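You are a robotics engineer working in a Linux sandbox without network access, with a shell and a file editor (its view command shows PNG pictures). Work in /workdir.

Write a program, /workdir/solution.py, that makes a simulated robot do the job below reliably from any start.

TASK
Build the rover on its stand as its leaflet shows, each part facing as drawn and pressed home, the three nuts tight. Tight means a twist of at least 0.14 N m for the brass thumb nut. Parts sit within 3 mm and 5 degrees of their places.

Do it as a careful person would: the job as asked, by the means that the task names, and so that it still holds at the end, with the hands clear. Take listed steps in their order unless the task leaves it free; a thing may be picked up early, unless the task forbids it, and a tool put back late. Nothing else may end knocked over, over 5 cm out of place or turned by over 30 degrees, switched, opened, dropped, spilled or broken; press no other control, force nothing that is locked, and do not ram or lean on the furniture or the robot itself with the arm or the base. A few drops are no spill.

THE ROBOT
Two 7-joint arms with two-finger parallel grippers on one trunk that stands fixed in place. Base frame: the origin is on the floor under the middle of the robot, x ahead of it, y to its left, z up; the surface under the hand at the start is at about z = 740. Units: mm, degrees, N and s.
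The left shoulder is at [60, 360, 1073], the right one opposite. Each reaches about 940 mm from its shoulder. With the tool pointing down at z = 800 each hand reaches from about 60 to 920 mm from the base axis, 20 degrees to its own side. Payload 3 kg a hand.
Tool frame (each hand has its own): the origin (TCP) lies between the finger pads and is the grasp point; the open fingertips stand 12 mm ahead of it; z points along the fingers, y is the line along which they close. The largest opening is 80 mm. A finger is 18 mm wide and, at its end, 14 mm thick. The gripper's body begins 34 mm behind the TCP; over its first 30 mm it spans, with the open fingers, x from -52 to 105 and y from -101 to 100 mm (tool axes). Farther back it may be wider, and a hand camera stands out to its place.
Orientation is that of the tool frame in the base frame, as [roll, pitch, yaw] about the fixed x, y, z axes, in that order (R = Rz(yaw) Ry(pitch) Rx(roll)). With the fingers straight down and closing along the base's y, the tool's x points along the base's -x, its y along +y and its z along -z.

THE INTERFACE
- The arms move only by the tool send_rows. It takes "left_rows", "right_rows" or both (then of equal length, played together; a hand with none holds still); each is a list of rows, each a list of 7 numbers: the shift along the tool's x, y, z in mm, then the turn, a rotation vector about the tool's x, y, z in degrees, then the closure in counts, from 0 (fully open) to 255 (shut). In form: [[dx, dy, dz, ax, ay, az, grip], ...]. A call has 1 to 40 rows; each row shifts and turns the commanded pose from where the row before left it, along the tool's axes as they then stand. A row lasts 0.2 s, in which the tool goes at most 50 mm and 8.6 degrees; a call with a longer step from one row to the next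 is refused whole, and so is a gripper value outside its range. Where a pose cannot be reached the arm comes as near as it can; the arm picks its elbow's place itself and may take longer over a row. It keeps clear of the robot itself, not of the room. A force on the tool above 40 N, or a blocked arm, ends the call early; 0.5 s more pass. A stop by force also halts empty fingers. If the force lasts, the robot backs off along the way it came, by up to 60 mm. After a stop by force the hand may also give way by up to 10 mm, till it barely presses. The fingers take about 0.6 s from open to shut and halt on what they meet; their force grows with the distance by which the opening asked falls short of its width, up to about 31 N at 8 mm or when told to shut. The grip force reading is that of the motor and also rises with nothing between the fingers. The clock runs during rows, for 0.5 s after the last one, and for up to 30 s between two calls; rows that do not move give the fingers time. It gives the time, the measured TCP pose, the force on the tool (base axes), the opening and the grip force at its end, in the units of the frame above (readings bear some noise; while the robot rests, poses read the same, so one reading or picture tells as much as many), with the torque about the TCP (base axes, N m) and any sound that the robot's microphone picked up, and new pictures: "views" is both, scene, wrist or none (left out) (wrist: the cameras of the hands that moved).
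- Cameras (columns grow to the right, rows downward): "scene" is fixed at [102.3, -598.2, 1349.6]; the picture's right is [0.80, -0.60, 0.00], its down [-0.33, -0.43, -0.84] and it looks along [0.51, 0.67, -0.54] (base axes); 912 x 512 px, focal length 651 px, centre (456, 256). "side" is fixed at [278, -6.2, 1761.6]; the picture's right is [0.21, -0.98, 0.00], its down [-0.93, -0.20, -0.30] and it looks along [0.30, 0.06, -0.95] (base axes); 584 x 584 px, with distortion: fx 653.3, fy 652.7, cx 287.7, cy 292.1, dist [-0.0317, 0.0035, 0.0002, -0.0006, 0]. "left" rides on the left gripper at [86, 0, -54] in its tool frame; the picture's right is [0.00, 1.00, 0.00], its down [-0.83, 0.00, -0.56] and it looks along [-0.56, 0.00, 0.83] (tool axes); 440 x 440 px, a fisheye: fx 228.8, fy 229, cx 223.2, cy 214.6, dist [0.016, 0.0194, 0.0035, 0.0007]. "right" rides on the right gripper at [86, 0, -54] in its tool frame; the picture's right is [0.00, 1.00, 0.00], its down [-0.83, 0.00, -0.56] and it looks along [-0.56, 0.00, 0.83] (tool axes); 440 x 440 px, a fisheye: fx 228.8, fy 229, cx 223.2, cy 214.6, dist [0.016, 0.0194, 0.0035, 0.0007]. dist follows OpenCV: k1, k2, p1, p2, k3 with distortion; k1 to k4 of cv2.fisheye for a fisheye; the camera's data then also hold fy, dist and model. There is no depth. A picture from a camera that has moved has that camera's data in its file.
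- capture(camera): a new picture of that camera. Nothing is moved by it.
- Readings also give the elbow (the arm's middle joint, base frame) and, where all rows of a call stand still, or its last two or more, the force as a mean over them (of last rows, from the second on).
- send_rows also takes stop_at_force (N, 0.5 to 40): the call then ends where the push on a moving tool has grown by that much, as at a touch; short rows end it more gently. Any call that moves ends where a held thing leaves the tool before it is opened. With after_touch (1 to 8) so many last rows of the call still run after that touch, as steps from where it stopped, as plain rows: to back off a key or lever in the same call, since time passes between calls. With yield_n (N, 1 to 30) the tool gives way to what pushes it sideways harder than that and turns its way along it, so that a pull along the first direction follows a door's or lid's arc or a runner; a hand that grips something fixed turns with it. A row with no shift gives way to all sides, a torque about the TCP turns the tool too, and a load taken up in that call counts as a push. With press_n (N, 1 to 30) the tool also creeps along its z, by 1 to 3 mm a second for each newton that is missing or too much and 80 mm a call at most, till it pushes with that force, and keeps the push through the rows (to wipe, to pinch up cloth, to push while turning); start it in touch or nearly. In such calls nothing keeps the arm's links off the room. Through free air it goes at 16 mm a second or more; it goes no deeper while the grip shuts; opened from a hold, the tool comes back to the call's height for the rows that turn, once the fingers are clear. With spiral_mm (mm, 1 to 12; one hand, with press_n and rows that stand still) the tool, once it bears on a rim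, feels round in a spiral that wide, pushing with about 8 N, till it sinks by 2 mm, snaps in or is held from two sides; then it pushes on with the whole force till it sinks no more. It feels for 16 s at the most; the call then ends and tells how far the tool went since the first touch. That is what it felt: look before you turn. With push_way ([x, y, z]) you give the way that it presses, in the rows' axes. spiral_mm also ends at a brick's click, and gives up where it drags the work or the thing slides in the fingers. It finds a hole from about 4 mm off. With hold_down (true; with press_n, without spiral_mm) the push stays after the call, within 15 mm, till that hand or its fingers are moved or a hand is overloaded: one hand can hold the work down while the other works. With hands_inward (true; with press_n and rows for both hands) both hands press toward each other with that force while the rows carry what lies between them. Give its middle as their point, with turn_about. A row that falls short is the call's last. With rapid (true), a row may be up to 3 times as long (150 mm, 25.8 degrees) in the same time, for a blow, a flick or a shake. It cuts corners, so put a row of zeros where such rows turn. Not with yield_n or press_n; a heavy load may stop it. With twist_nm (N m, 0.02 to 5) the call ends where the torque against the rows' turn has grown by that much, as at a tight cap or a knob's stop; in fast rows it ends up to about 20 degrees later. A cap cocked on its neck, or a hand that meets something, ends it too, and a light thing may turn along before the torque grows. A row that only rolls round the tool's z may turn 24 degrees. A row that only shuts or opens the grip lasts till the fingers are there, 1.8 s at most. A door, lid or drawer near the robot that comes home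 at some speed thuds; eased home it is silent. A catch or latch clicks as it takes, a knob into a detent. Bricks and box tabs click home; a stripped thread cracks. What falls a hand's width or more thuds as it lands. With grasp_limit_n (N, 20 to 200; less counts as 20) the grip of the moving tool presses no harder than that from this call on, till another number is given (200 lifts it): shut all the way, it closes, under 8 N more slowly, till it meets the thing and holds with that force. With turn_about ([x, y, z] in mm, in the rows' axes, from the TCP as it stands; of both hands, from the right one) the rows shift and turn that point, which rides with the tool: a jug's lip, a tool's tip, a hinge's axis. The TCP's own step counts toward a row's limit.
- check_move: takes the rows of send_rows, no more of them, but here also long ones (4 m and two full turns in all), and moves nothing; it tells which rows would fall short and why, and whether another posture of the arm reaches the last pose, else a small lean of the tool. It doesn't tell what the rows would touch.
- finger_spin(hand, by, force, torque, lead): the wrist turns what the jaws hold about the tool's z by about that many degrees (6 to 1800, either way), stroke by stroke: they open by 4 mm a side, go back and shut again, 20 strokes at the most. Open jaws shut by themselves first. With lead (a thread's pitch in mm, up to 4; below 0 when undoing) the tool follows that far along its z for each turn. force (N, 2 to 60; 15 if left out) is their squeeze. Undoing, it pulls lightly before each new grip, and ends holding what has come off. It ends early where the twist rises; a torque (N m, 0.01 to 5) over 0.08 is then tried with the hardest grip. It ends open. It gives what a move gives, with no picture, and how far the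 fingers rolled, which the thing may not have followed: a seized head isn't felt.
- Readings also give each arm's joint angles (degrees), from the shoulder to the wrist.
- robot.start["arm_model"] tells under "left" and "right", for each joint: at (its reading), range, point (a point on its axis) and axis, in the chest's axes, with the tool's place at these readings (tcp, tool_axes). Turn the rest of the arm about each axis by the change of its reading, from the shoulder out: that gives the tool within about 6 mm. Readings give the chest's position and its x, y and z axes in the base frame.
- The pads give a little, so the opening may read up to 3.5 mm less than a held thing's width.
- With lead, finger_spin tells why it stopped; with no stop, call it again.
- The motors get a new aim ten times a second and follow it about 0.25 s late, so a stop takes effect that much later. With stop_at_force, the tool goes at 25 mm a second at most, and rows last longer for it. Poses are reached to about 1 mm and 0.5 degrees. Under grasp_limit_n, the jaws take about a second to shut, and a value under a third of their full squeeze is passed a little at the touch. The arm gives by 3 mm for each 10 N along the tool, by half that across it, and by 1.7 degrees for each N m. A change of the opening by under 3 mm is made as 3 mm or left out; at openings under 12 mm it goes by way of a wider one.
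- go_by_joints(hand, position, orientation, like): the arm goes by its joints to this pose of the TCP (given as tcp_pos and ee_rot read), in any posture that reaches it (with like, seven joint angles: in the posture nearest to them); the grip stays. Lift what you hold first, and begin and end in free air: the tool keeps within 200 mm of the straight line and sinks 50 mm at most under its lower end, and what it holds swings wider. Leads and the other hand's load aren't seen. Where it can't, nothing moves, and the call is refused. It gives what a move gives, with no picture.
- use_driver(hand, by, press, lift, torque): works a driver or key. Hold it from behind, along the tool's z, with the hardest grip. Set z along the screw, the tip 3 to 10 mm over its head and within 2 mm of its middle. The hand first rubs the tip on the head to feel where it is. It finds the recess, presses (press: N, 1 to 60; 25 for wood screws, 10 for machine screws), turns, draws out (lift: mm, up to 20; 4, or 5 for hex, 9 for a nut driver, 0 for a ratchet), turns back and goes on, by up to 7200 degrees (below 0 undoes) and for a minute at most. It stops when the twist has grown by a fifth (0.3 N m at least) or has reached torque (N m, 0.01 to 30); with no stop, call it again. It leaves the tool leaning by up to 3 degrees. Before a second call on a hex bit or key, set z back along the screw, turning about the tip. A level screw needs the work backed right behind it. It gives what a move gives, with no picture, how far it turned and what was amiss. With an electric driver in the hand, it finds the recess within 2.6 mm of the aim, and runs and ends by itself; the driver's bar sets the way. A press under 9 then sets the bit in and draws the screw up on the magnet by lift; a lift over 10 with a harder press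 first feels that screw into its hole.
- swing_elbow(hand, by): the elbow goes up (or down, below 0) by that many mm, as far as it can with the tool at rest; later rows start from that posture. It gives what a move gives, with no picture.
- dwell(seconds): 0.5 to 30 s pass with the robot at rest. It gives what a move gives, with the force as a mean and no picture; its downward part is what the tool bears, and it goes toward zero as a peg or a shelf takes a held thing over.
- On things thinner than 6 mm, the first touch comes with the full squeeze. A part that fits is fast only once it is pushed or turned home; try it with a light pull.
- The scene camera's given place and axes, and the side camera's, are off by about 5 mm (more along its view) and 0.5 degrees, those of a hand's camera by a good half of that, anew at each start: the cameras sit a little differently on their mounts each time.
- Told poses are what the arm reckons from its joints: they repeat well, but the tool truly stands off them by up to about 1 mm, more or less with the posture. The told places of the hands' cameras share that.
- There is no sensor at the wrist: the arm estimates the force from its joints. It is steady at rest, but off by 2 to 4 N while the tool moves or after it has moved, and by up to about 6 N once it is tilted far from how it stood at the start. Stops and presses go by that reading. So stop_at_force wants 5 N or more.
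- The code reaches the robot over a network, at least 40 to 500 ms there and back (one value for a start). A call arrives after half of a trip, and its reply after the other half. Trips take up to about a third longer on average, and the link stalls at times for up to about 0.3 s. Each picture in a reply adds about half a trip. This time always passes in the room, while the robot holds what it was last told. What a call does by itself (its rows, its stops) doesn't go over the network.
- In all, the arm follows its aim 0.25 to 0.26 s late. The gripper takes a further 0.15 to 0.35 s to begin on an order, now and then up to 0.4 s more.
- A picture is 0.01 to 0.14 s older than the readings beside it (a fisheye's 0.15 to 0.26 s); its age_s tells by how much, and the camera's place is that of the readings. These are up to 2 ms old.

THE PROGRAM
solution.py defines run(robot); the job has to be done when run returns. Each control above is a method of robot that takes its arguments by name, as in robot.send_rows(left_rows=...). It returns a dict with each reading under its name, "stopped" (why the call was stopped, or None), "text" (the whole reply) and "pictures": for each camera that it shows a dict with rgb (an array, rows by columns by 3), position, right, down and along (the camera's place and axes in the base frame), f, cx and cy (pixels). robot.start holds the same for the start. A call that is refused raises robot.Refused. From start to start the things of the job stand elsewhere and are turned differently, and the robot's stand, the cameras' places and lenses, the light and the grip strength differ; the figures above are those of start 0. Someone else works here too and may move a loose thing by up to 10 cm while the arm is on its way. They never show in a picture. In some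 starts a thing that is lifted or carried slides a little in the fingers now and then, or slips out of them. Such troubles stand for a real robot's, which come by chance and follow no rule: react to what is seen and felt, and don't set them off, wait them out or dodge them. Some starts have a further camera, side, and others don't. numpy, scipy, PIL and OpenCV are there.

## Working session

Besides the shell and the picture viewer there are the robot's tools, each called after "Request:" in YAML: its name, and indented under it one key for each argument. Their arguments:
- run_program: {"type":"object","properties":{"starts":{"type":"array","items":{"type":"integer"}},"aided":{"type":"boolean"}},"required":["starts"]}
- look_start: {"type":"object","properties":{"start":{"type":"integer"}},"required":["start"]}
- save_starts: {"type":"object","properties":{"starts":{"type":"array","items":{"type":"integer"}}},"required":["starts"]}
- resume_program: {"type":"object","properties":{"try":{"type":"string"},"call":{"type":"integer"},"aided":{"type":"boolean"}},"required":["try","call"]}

Start 0 reads:
t: 0.0
left_tcp_pos: [474.6, 287.3, 1095.9]
left_ee_rot: [180.0, 0.0, 180.0]
left_ft_force: [0.0, 0.0, 0.0]
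left_torque: [0.0, 0.0, 0.0]
left_gripper_width: 80.1
left_gripper_force: 0.1
left_joint angles: [3.9, -23.3, 5.5, 139.0, 2.4, 64.2, 8.0]
left_elbow: [10.0, 355.0, 1396.1]
right_tcp_pos: [637.2, -166.0, 1065.7]
right_ee_rot: [-180.0, 0.0, -180.0]
right_ft_force: [0.0, 0.0, 0.0]
right_torque: [0.0, 0.0, 0.0]
right_gripper_width: 80.1
right_gripper_force: 0.1
right_joint angles: [14.8, 10.7, 4.0, 105.5, -0.8, 63.8, 19.1]
right_elbow: [194.0, -318.9, 1367.9]
chest position: [-0.1, 0.0, 1073.2]
chest axes: [[1.0, 0.0004, 0.0], [-0.0004, 1.0, 0.0], [0.0, 0.0, 1.0]]
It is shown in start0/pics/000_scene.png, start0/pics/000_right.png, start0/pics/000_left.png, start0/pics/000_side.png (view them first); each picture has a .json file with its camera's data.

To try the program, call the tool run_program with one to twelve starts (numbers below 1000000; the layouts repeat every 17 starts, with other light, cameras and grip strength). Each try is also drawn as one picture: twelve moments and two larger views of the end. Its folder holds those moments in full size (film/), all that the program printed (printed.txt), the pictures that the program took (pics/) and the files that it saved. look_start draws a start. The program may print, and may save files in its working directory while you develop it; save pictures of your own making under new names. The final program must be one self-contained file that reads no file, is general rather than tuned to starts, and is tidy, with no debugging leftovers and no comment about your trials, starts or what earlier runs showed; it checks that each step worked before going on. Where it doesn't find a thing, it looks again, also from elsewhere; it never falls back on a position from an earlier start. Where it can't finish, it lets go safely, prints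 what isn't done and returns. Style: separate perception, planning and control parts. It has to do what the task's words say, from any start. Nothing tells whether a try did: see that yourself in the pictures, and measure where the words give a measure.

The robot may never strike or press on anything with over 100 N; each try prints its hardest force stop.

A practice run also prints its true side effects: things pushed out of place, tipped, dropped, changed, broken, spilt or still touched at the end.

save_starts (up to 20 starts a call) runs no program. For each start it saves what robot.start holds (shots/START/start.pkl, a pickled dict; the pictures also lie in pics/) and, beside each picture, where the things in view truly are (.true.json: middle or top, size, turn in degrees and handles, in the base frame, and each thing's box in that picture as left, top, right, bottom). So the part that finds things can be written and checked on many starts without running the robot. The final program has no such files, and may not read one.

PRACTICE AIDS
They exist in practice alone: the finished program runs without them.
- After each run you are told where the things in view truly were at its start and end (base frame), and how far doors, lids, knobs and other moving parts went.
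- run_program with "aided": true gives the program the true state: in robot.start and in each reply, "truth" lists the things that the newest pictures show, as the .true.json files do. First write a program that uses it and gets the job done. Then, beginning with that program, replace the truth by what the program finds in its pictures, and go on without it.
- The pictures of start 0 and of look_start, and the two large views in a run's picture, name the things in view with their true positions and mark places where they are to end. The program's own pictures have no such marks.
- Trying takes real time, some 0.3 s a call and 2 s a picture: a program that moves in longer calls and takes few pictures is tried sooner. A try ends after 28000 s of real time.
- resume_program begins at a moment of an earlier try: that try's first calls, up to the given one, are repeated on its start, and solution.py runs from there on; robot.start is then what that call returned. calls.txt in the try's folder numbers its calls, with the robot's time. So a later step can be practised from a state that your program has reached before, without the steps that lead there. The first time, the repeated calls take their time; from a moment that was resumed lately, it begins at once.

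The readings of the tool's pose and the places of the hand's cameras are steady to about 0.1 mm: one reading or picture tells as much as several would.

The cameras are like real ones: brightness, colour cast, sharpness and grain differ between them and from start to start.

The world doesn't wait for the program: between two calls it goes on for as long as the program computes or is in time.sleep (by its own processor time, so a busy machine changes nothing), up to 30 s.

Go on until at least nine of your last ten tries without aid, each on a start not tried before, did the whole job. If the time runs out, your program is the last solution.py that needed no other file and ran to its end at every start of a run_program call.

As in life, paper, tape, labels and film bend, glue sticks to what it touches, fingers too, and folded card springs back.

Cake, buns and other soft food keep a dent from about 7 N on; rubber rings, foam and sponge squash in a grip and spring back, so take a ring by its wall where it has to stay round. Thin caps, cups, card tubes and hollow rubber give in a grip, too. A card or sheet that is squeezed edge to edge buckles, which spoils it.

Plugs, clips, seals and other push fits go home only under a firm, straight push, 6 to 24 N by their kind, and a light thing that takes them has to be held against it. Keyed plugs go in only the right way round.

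```bash
cd /workdir; ls -laR . | head -50; for f in start0/pics/*.json; do echo $f; cat $f; echo; done; nproc; python3 -V
```

```text
.:
total 16
drwxr-xr-x  4 agent agent 4096 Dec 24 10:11 .
drwxr-xr-x 22 root  root  4096 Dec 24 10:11 ..
drwxr-xr-x  2 agent agent 4096 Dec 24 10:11 pics
drwxr-xr-x  3 agent agent 4096 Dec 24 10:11 start0

./pics:
total 8
drwxr-xr-x 2 agent agent 4096 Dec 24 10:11 .
drwxr-xr-x 4 agent agent 4096 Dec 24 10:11 ..

./start0:
total 12
drwxr-xr-x 3 agent agent 4096 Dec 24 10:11 .
drwxr-xr-x 4 agent agent 4096 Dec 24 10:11 ..
drwxr-xr-x 2 agent agent 4096 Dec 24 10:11 pics

./start0/pics:
total 1788
drwxr-xr-x 2 agent agent   4096 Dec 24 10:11 .
drwxr-xr-x 3 agent agent   4096 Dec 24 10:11 ..
-rw-r--r-- 1 agent agent    264 Jan  1  1970 000_left.json
-rw-r--r-- 1 agent agent 282523 Jan  1  1970 000_left.png
-rw-r--r-- 1 agent agent    267 Jan  1  1970 000_right.json
-rw-r--r-- 1 agent agent 306191 Jan  1  1970 000_right.png
-rw-r--r-- 1 agent agent    196 Jan  1  1970 000_scene.json
-rw-r--r-- 1 agent agent 669267 Jan  1  1970 000_scene.png
-rw-r--r-- 1 agent agent    274 Jan  1  1970 000_side.json
-rw-r--r-- 1 agent agent 543119 Jan  1  1970 000_side.png
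start0/pics/000_left.json
{"position": [388.6, 287.3, 1150.1], "right": [-0.001, 1.0, 0.0001], "down": [0.8271, 0.0008, 0.5621], "along": [0.5621, 0.0007, -0.8271], "f": 228.8, "cx": 223.2, "cy": 214.6, "fy": 229.0, "dist": [0.016, 0.0194, 0.0035, 0.0007], "model": "fisheye", "age_s": 0.2}
start0/pics/000_right.json
{"position": [551.9, -166.6, 1119.7], "right": [-0.0014, 1.0, 0.0001], "down": [0.8269, 0.001, 0.5623], "along": [0.5623, 0.0009, -0.8269], "f": 228.8, "cx": 223.2, "cy": 214.6, "fy": 229.0, "dist": [0.016, 0.0194, 0.0035, 0.0007], "model": "fisheye", "age_s": 0.249}
start0/pics/000_scene.json
{"position": [102.3, -598.2, 1349.6], "right": [0.7972, -0.6037, 0.0], "down": [-0.3264, -0.431, -0.8413], "along": [0.5079, 0.6707, -0.5406], "f": 650.6, "cx": 456.0, "cy": 256.0, "age_s": 0.125}
start0/pics/000_side.json
{"position": [278.0, -6.2, 1761.6], "right": [0.2112, -0.9775, 0.0], "down": [-0.9311, -0.2011, -0.3044], "along": [0.2976, 0.0643, -0.9525], "f": 653.3, "cx": 287.7, "cy": 292.1, "fy": 652.7, "dist": [-0.0317, 0.0035, 0.0002, -0.0006, 0], "model": "radial", "age_s": 0.125}
2
Python 3.13.15
```

View /workdir/start0/pics/000_scene.png

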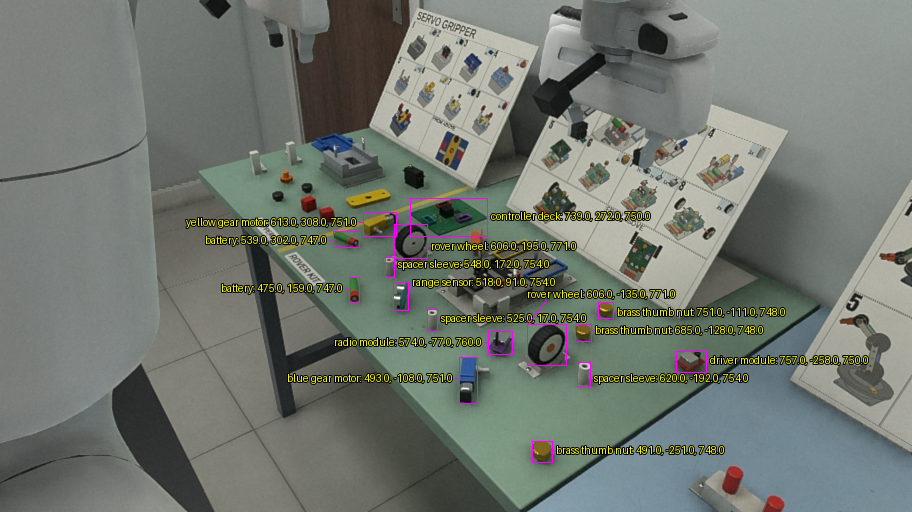

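View /workdir/start0/pics/000_side.png

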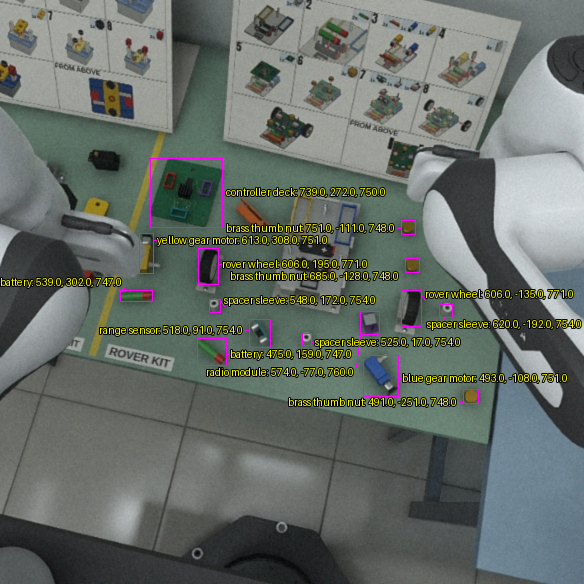

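View /workdir/start0/pics/000_left.png

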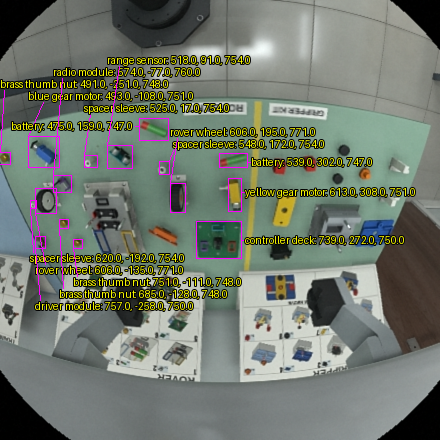

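View /workdir/start0/pics/000_right.png

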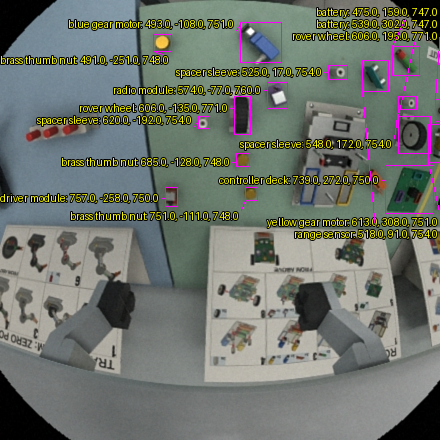

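Request:
save_starts:
  starts: [0,1,2,3,4,5,6,7,8,9,10,11,12,13,14,15,16]

```text
shots/0: start.pkl, pics/000_scene.true.json, pics/000_right.true.json, pics/000_left.true.json, pics/000_side.true.json
shots/1: start.pkl, pics/000_scene.true.json, pics/000_right.true.json, pics/000_left.true.json, pics/000_side.true.json
shots/2: start.pkl, pics/000_scene.true.json, pics/000_right.true.json, pics/000_left.true.json, pics/000_side.true.json
shots/3: start.pkl, pics/000_scene.true.json, pics/000_right.true.json, pics/000_left.true.json, pics/000_side.true.json
shots/4: start.pkl, pics/000_scene.true.json, pics/000_right.true.json, pics/000_left.true.json, pics/000_side.true.json
shots/5: start.pkl, pics/000_scene.true.json, pics/000_right.true.json, pics/000_left.true.json, pics/000_side.true.json
shots/6: start.pkl, pics/000_scene.true.json, pics/000_right.true.json, pics/000_left.true.json, pics/000_side.true.json
shots/7: start.pkl, pics/000_scene.true.json, pics/000_right.true.json, pics/000_left.true.json, pics/000_side.true.json
shots/8: start.pkl, pics/000_scene.true.json, pics/000_right.true.json, pics/000_left.true.json, pics/000_side.true.json
shots/9: start.pkl, pics/000_scene.true.json, pics/000_right.true.json, pics/000_left.true.json, pics/000_side.true.json
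shots/10: start.pkl, pics/000_scene.true.json, pics/000_right.true.json, pics/000_left.true.json, pics/000_side.true.json
shots/11: start.pkl, pics/000_scene.true.json, pics/000_right.true.json, pics/000_left.true.json, pics/000_side.true.json
shots/12: start.pkl, pics/000_scene.true.json, pics/000_right.true.json, pics/000_left.true.json, pics/000_side.true.json
shots/13: start.pkl, pics/000_scene.true.json, pics/000_right.true.json, pics/000_left.true.json, pics/000_side.true.json
shots/14: start.pkl, pics/000_scene.true.json, pics/000_right.true.json, pics/000_left.true.json, pics/000_side.true.json
shots/15: start.pkl, pics/000_scene.true.json, pics/000_right.true.json, pics/000_left.true.json, pics/000_side.true.json
shots/16: start.pkl, pics/000_scene.true.json, pics/000_right.true.json, pics/000_left.true.json, pics/000_side.true.json
```

```bash
cd /workdir; ls -R shots/0 shots/1; cat shots/0/pics/000_scene.true.json; echo; python3 -c "
import pickle
d=pickle.load(open('shots/0/start.pkl','rb'))
for k,v in d.items():
    if k=='pictures':
        for c,p in v.items(): print(c,{a:(b if a!='rgb' else b.shape) for a,b in p.items()})
    else: print(k,v)
"; pip list 2>/dev/null; free -g
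```

```text
shots/0:
pics
start.pkl

shots/0/pics:
000_left.json
000_left.png
000_left.true.json
000_right.json
000_right.png
000_right.true.json
000_scene.json
000_scene.png
000_scene.true.json
000_side.json
000_side.png
000_side.true.json

shots/1:
pics
start.pkl

shots/1/pics:
000_left.json
000_left.png
000_left.true.json
000_right.json
000_right.png
000_right.true.json
000_scene.json
000_scene.png
000_scene.true.json
000_side.json
000_side.png
000_side.true.json
{"time_s": 0.0, "things": [{"name": "controller deck", "centre": [739.0, 272.0, 750.0], "size": [100.0, 112.0, 21.0], "yaw": -91.0, "tilt": 0, "foot_top_z": [740.0, 761.0], "box": [410, 198, 487, 236]}, {"name": "spacer sleeve", "centre": [620.0, -192.0, 754.0], "size": [14.0, 14.0, 28.0], "yaw": -126.0, "tilt": 0, "foot_top_z": [740.0, 768.0], "box": [577, 362, 590, 386]}, {"name": "spacer sleeve", "centre": [525.0, 17.0, 754.0], "size": [14.0, 14.0, 28.0], "yaw": -173.0, "tilt": 0, "foot_top_z": [740.0, 768.0], "box": [427, 309, 437, 331]}, {"name": "spacer sleeve", "centre": [548.0, 172.0, 754.0], "size": [14.0, 14.0, 28.0], "yaw": 18.0, "tilt": 0, "foot_top_z": [740.0, 768.0], "box": [385, 257, 394, 277]}, {"name": "yellow gear motor", "centre": [613.0, 308.0, 751.0], "size": [19.0, 64.0, 22.0], "yaw": 98.0, "tilt": 0, "foot_top_z": [740.0, 762.0], "box": [363, 212, 396, 236]}, {"name": "rover wheel", "centre": [606.0, 195.0, 771.0], "size": [56.0, 56.0, 18.0], "yaw": 0.0, "tilt": 90, "foot_top_z": [742.0, 800.0], "box": [394, 224, 427, 258]}, {"name": "battery", "centre": [539.0, 302.0, 747.0], "size": [50.0, 14.0, 14.0], "yaw": -74.0, "tilt": 15, "foot_top_z": [738.0, 756.0], "box": [333, 231, 359, 247]}, {"name": "blue gear motor", "centre": [493.0, -108.0, 751.0], "size": [19.0, 64.0, 22.0], "yaw": -42.0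, "tilt": 0, "foot_top_z": [740.0, 762.0], "box": [459, 357, 477, 403]}, {"name": "rover wheel", "centre": [606.0, -135.0, 771.0], "size": [56.0, 56.0, 18.0], "yaw": -180.0, "tilt": 90, "foot_top_z": [742.0, 800.0], "box": [527, 324, 566, 365]}, {"name": "battery", "centre": [475.0, 159.0, 747.0], "size": [50.0, 14.0, 14.0], "yaw": -117.0, "tilt": 15, "foot_top_z": [738.0, 756.0], "box": [349, 277, 359, 302]}, {"name": "brass thumb nut", "centre": [751.0, -111.0, 748.0], "size": [22.0, 22.0, 16.0], "yaw": -59.0, "tilt": 0, "foot_top_z": [740.0, 756.0], "box": [598, 302, 613, 318]}, {"name": "brass thumb nut", "centre": [491.0, -251.0, 748.0], "size": [22.0, 22.0, 16.0], "yaw": 114.0, "tilt": 0, "foot_top_z": [740.0, 756.0], "box": [532, 441, 552, 462]}, {"name": "brass thumb nut", "centre": [685.0, -128.0, 748.0], "size": [22.0, 22.0, 16.0], "yaw": -168.0, "tilt": 0, "foot_top_z": [740.0, 756.0], "box": [575, 324, 591, 341]}, {"name": "driver module", "centre": [757.0, -258.0, 750.0], "size": [22.0, 34.0, 21.0], "yaw": -96.0, "tilt": 0, "foot_top_z": [740.0, 761.0], "box": [676, 351, 706, 372]}, {"name": "radio module", "centre": [574.0, -77.0, 760.0], "size": [22.0, 34.0, 40.0], "yaw": 115.0, "tilt": 0, "foot_top_z": [740.0, 780.0], "box": [488, 331, 512, 354]}, {"name": "range sensor", "centre": [518.0, 91.0, 754.0], "size": [44.0, 14.0, 29.0], "yaw": -136.0, "tilt": 0, "foot_top_z": [740.0, 769.0], "box": [393, 282, 408, 310]}]}
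stopped None
text t: 0.0
left_tcp_pos: [474.6, 287.3, 1095.9]
left_ee_rot: [180.0, 0.0, 180.0]
left_ft_force: [0.0, 0.0, 0.0]
left_torque: [0.0, 0.0, 0.0]
left_gripper_width: 80.1
left_gripper_force: 0.1
left_joint angles: [3.9, -23.3, 5.5, 139.0, 2.4, 64.2, 8.0]
left_elbow: [10.0, 355.0, 1396.1]
right_tcp_pos: [637.2, -166.0, 1065.7]
right_ee_rot: [-180.0, 0.0, -180.0]
right_ft_force: [0.0, 0.0, 0.0]
right_torque: [0.0, 0.0, 0.0]
right_gripper_width: 80.1
right_gripper_force: 0.1
right_joint angles: [14.8, 10.7, 4.0, 105.5, -0.8, 63.8, 19.1]
right_elbow: [194.0, -318.9, 1367.9]
chest position: [-0.1, 0.0, 1073.2]
chest axes: [[1.0, 0.0004, 0.0], [-0.0004, 1.0, 0.0], [0.0, 0.0, 1.0]]
t 0.0
left_tcp_pos [474.6, 287.3, 1095.9]
left_ee_rot [180.0, 0.0, 180.0]
left_ft_force [0.0, 0.0, 0.0]
left_torque [0.0, 0.0, 0.0]
left_gripper_width 80.1
left_gripper_force 0.1
left_joint angles [3.9, -23.3, 5.5, 139.0, 2.4, 64.2, 8.0]
left_elbow [10.0, 355.0, 1396.1]
right_tcp_pos [637.2, -166.0, 1065.7]
right_ee_rot [-180.0, 0.0, -180.0]
right_ft_force [0.0, 0.0, 0.0]
right_torque [0.0, 0.0, 0.0]
right_gripper_width 80.1
right_gripper_force 0.1
right_joint angles [14.8, 10.7, 4.0, 105.5, -0.8, 63.8, 19.1]
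right_elbow [194.0, -318.9, 1367.9]
chest position [-0.1, 0.0, 1073.2]
chest axes [[1.0, 0.0004, 0.0], [-0.0004, 1.0, 0.0], [0.0, 0.0, 1.0]]
scene {'position': array([ 102.3, -598.2, 1349.6]), 'right': array([ 0.7972, -0.6037,  0.    ]), 'down': array([-0.3264, -0.431 , -0.8413]), 'along': array([ 0.5079,  0.6707, -0.5406]), 'f': 650.6, 'cx': 456.0, 'cy': 256.0, 'age_s': 0.125, 'rgb': (512, 912, 3)}
right {'position': array([ 551.9, -166.6, 1119.7]), 'right': array([-1.4e-03,  1.0e+00,  1.0e-04]), 'down': array([0.8269, 0.001 , 0.5623]), 'along': array([ 0.5623,  0.0009, -0.8269]), 'f': 228.8, 'cx': 223.2, 'cy': 214.6, 'fy': 229.0, 'dist': array([0.016 , 0.0194, 0.0035, 0.0007]), 'model': 'fisheye', 'age_s': 0.249, 'rgb': (440, 440, 3)}
left {'position': array([ 388.6,  287.3, 1150.1]), 'right': array([-1.e-03,  1.e+00,  1.e-04]), 'down': array([8.271e-01, 8.000e-04, 5.621e-01]), 'along': array([ 5.621e-01,  7.000e-04, -8.271e-01]), 'f': 228.8, 'cx': 223.2, 'cy': 214.6, 'fy': 229.0, 'dist': array([0.016 , 0.0194, 0.0035, 0.0007]), 'model': 'fisheye', 'age_s': 0.2, 'rgb': (440, 440, 3)}
side {'position': array([ 278. ,   -6.2, 1761.6]), 'right': array([ 0.2112, -0.9775,  0.    ]), 'down': array([-0.9311, -0.2011, -0.3044]), 'along': array([ 0.2976,  0.0643, -0.9525]), 'f': 653.3, 'cx': 287.7, 'cy': 292.1, 'fy': 652.7, 'dist': array([-0.0317,  0.0035,  0.0002, -0.0006,  0.    ]), 'model': 'radial', 'age_s': 0.125, 'rgb': (584, 584, 3)}
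arm_model {'left': {'at': [3.93, -23.28, 5.52, 139.02, 2.42, 64.2, 7.96], 'range': [[-164.0, 164.0], [-99.0, 99.0], [-164.0, 164.0], [6.0, 174.0], [-164.0, 164.0], [-33.0, 179.0], [-209.0, 119.0]], 'point': [[60.0, 360.0, 0.0], [60.0, 360.0, 0.0], [-64.6, 368.6, 290.3], [10.1, 355.5, 322.7], [387.5, 299.2, 229.7], [387.5, 299.2, 229.7], [474.7, 287.0, 122.7]], 'axis': [[0.0, 0.0, -1.0], [0.0686, 0.9976, 0.0], [0.3943, -0.0271, -0.9186], [0.1565, 0.9869, 0.0381], [-0.8916, 0.1246, 0.4354], [0.1384, 0.9904, 0.0], [0.0002, 0.0, 1.0]], 'slides': [False, False, False, False, False, False, False], 'tcp': [474.6, 287.0, 22.7], 'tool_axes': [[-1.0, -0.0001, 0.0002], [-0.0001, 1.0, 0.0], [-0.0002, 0.0, -1.0]]}, 'right': {'at': [14.76, 10.74, 4.05, 105.48, -0.85, 63.81, 19.09], 'range': [[-164.0, 164.0], [-99.0, 99.0], [-164.0, 164.0], [6.0, 174.0], [-164.0, 164.0], [-33.0, 179.0], [-209.0, 119.0]], 'point': [[60.0, -360.0, 0.0], [60.0, -360.0, 0.0], [117.0, -345.0, 310.5], [193.7, -318.8, 295.1], [554.0, -195.2, 199.6], [554.0, -195.2, 199.6], [637.2, -166.4, 92.6]], 'axis': [[0.0, 0.0, 1.0], [-0.2548, 0.967, 0.0], [0.1803, 0.0475, 0.9825], [-0.3213, 0.9469, 0.0132], [0.8478, 0.2938, -0.4414], [-0.3275, 0.9449, -0.0001], [0.0, -0.0002, -1.0]], 'slides': [False, False, False, False, False, False, False], 'tcp': [637.2, -166.4, -7.4], 'tool_axes': [[-1.0, -0.0005, 0.0], [-0.0005, 1.0, -0.0002], [0.0, -0.0002, -1.0]]}}
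               total        used        free      shared  buff/cache   available
Mem:               3           0           3           0           0           3
Swap:              0           0           0
```

```bash
cd /workdir; python3 -c "
import numpy, scipy, cv2, PIL; print(numpy.__version__, scipy.__version__, cv2.__version__, PIL.__version__)
import importlib
for m in ['torch','sklearn','matplotlib','numba','mujoco','jax','skimage']:
    try: importlib.import_module(m); print(m,'ok')
    except Exception as e: print(m,'no')
"; which gcc g++ cc clang; lscpu | head -40; python3 - <<'E'
import cv2
im=cv2.imread('shots/0/pics/000_side.png')
cv2.imwrite('pics/a.png',cv2.resize(im[0:440,100:540],None,fx=3,fy=3,interpolation=cv2.INTER_CUBIC))
im=cv2.imread('shots/0/pics/000_scene.png')
cv2.imwrite('pics/b.png',cv2.resize(im[90:480,300:800],None,fx=3,fy=3,interpolation=cv2.INTER_CUBIC))
E
```

```text
2.3.5 1.16.1 4.12.0 12.3.0
torch no
sklearn no
matplotlib no
numba no
mujoco ok
jax no
skimage nowhich: no gcc in (/usr/local/sbin:/usr/local/bin:/usr/sbin:/usr/bin:/sbin:/bin)
which: no g++ in (/usr/local/sbin:/usr/local/bin:/usr/sbin:/usr/bin:/sbin:/bin)
which: no cc in (/usr/local/sbin:/usr/local/bin:/usr/sbin:/usr/bin:/sbin:/bin)
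which: no clang in (/usr/local/sbin:/usr/local/bin:/usr/sbin:/usr/bin:/sbin:/bin)
bash: lscpu: command not found
```

View /workdir/pics/a.png

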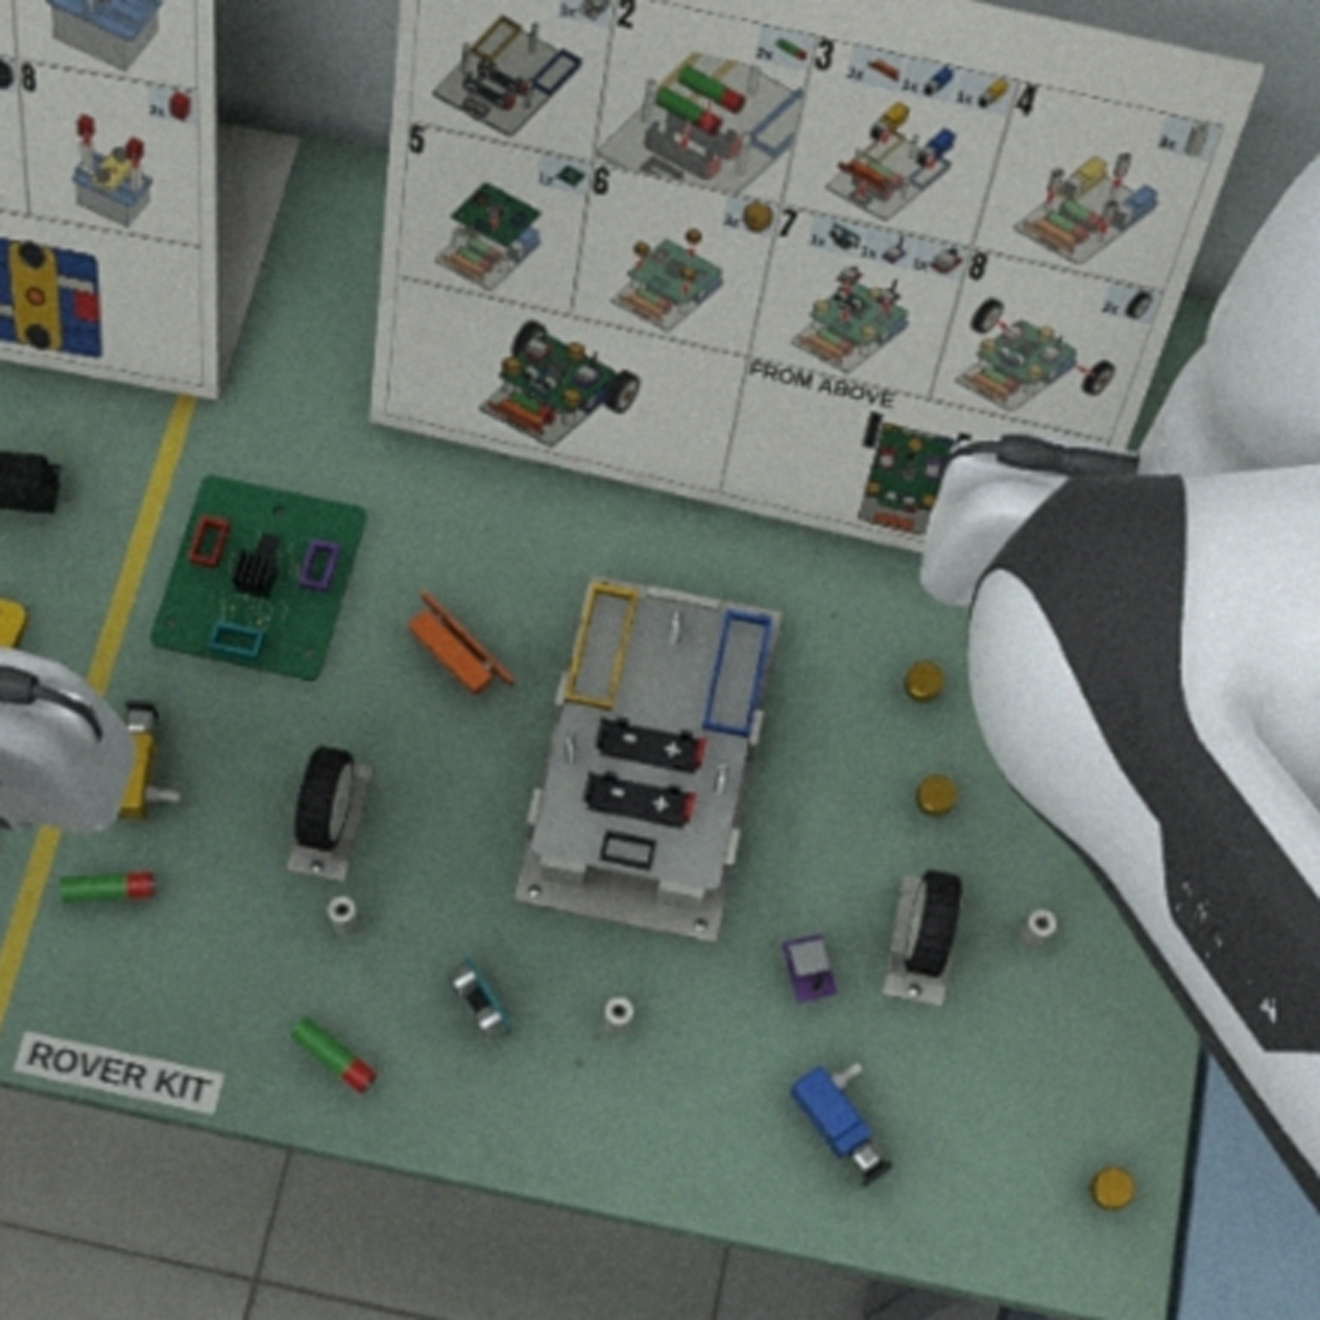

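View /workdir/pics/b.png

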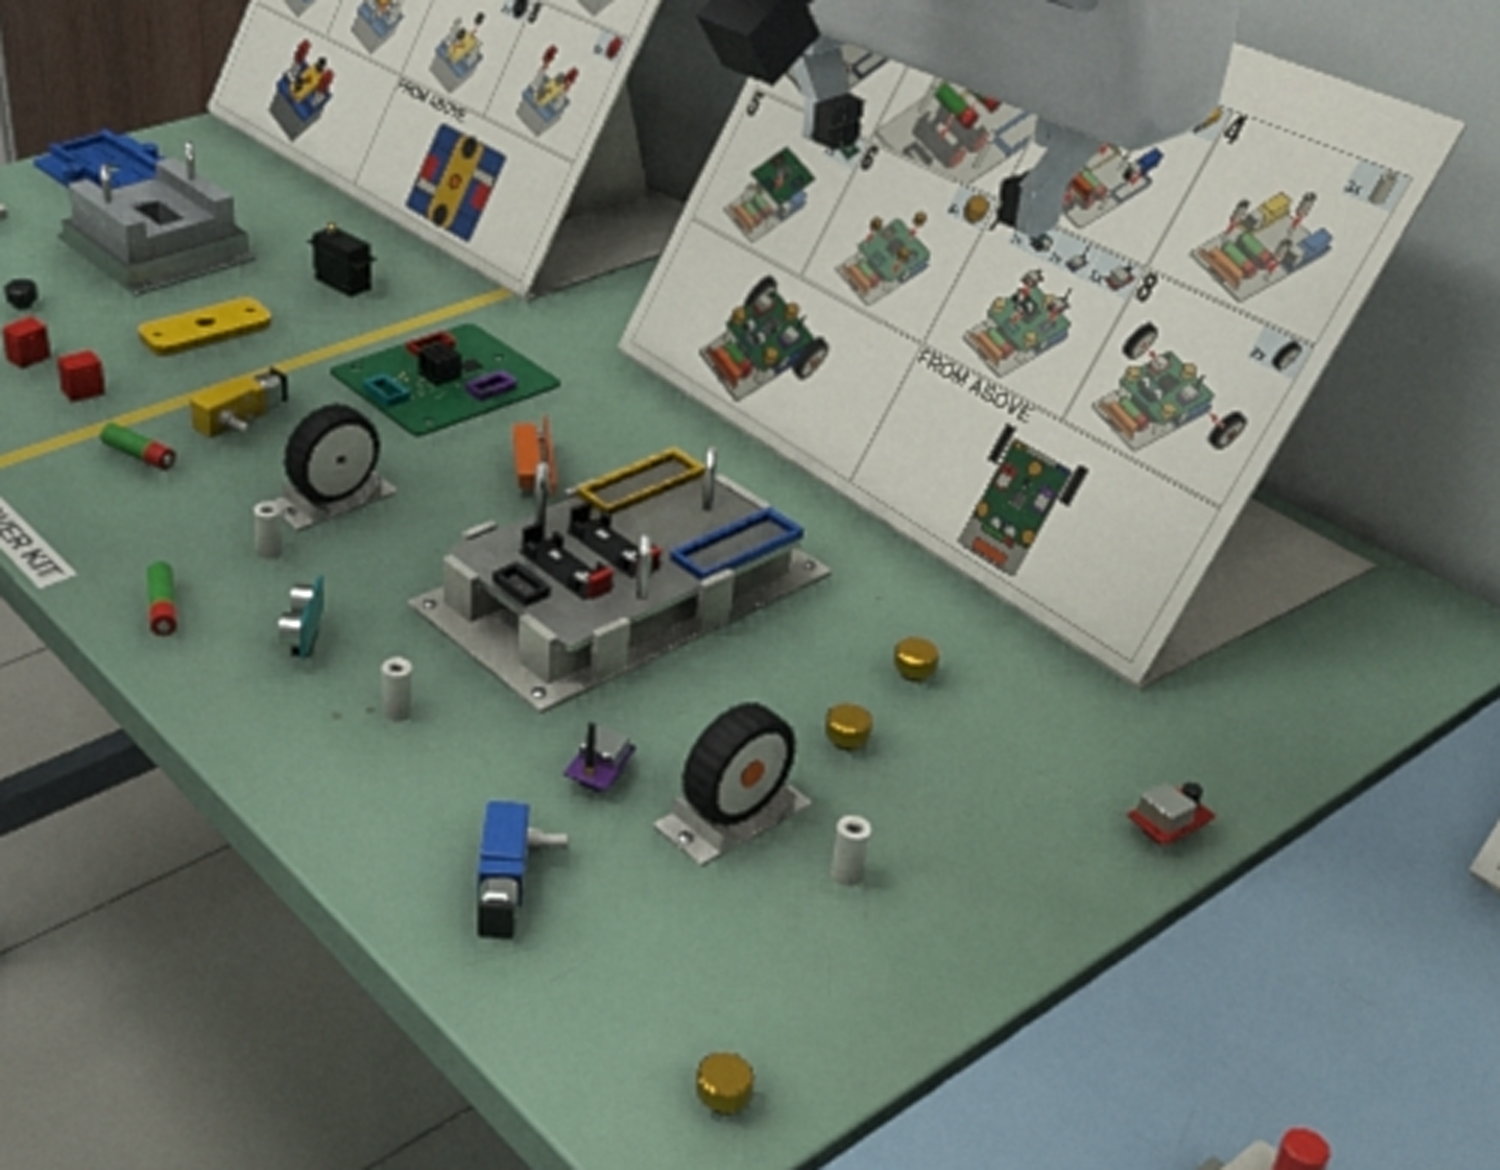

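```bash
cd /workdir; python3 - <<'E'
import cv2, numpy as np, os, pickle
for name,cam,cols,sc in (('sc','scene',2,1),):
    ims=[]
    for s in range(17):
        im=cv2.imread(f'shots/{s}/pics/000_{cam}.png')
        im=cv2.resize(im,(912,512))
        cv2.putText(im,str(s),(10,40),0,1.2,(0,0,255),2)
        ims.append(im)
    ims.append(ims[0]*0)
    for k in range(3):
        g=np.vstack([np.hstack(ims[k*6+r*2:k*6+r*2+2]) for r in range(3)])
        cv2.imwrite(f'pics/{name}{k}.png',g)
for s in range(17):
    d=pickle.load(open(f'shots/{s}/start.pkl','rb'))
    print(s,[ (k,d[k]['rgb'].shape, d[k]['f'], d[k]['position']) for k in ('scene','side') if k in d], d['left_tcp_pos'],d['left_ee_rot'],d['right_tcp_pos'],d['right_ee_rot'],d['chest position'],d['chest axes'], d['left']['f'],d['left']['rgb'].shape,d['right']['f'])
E
```

```text
Traceback (most recent call last):
  File "<stdin>", line 15, in <module>
KeyError: 'left'
```

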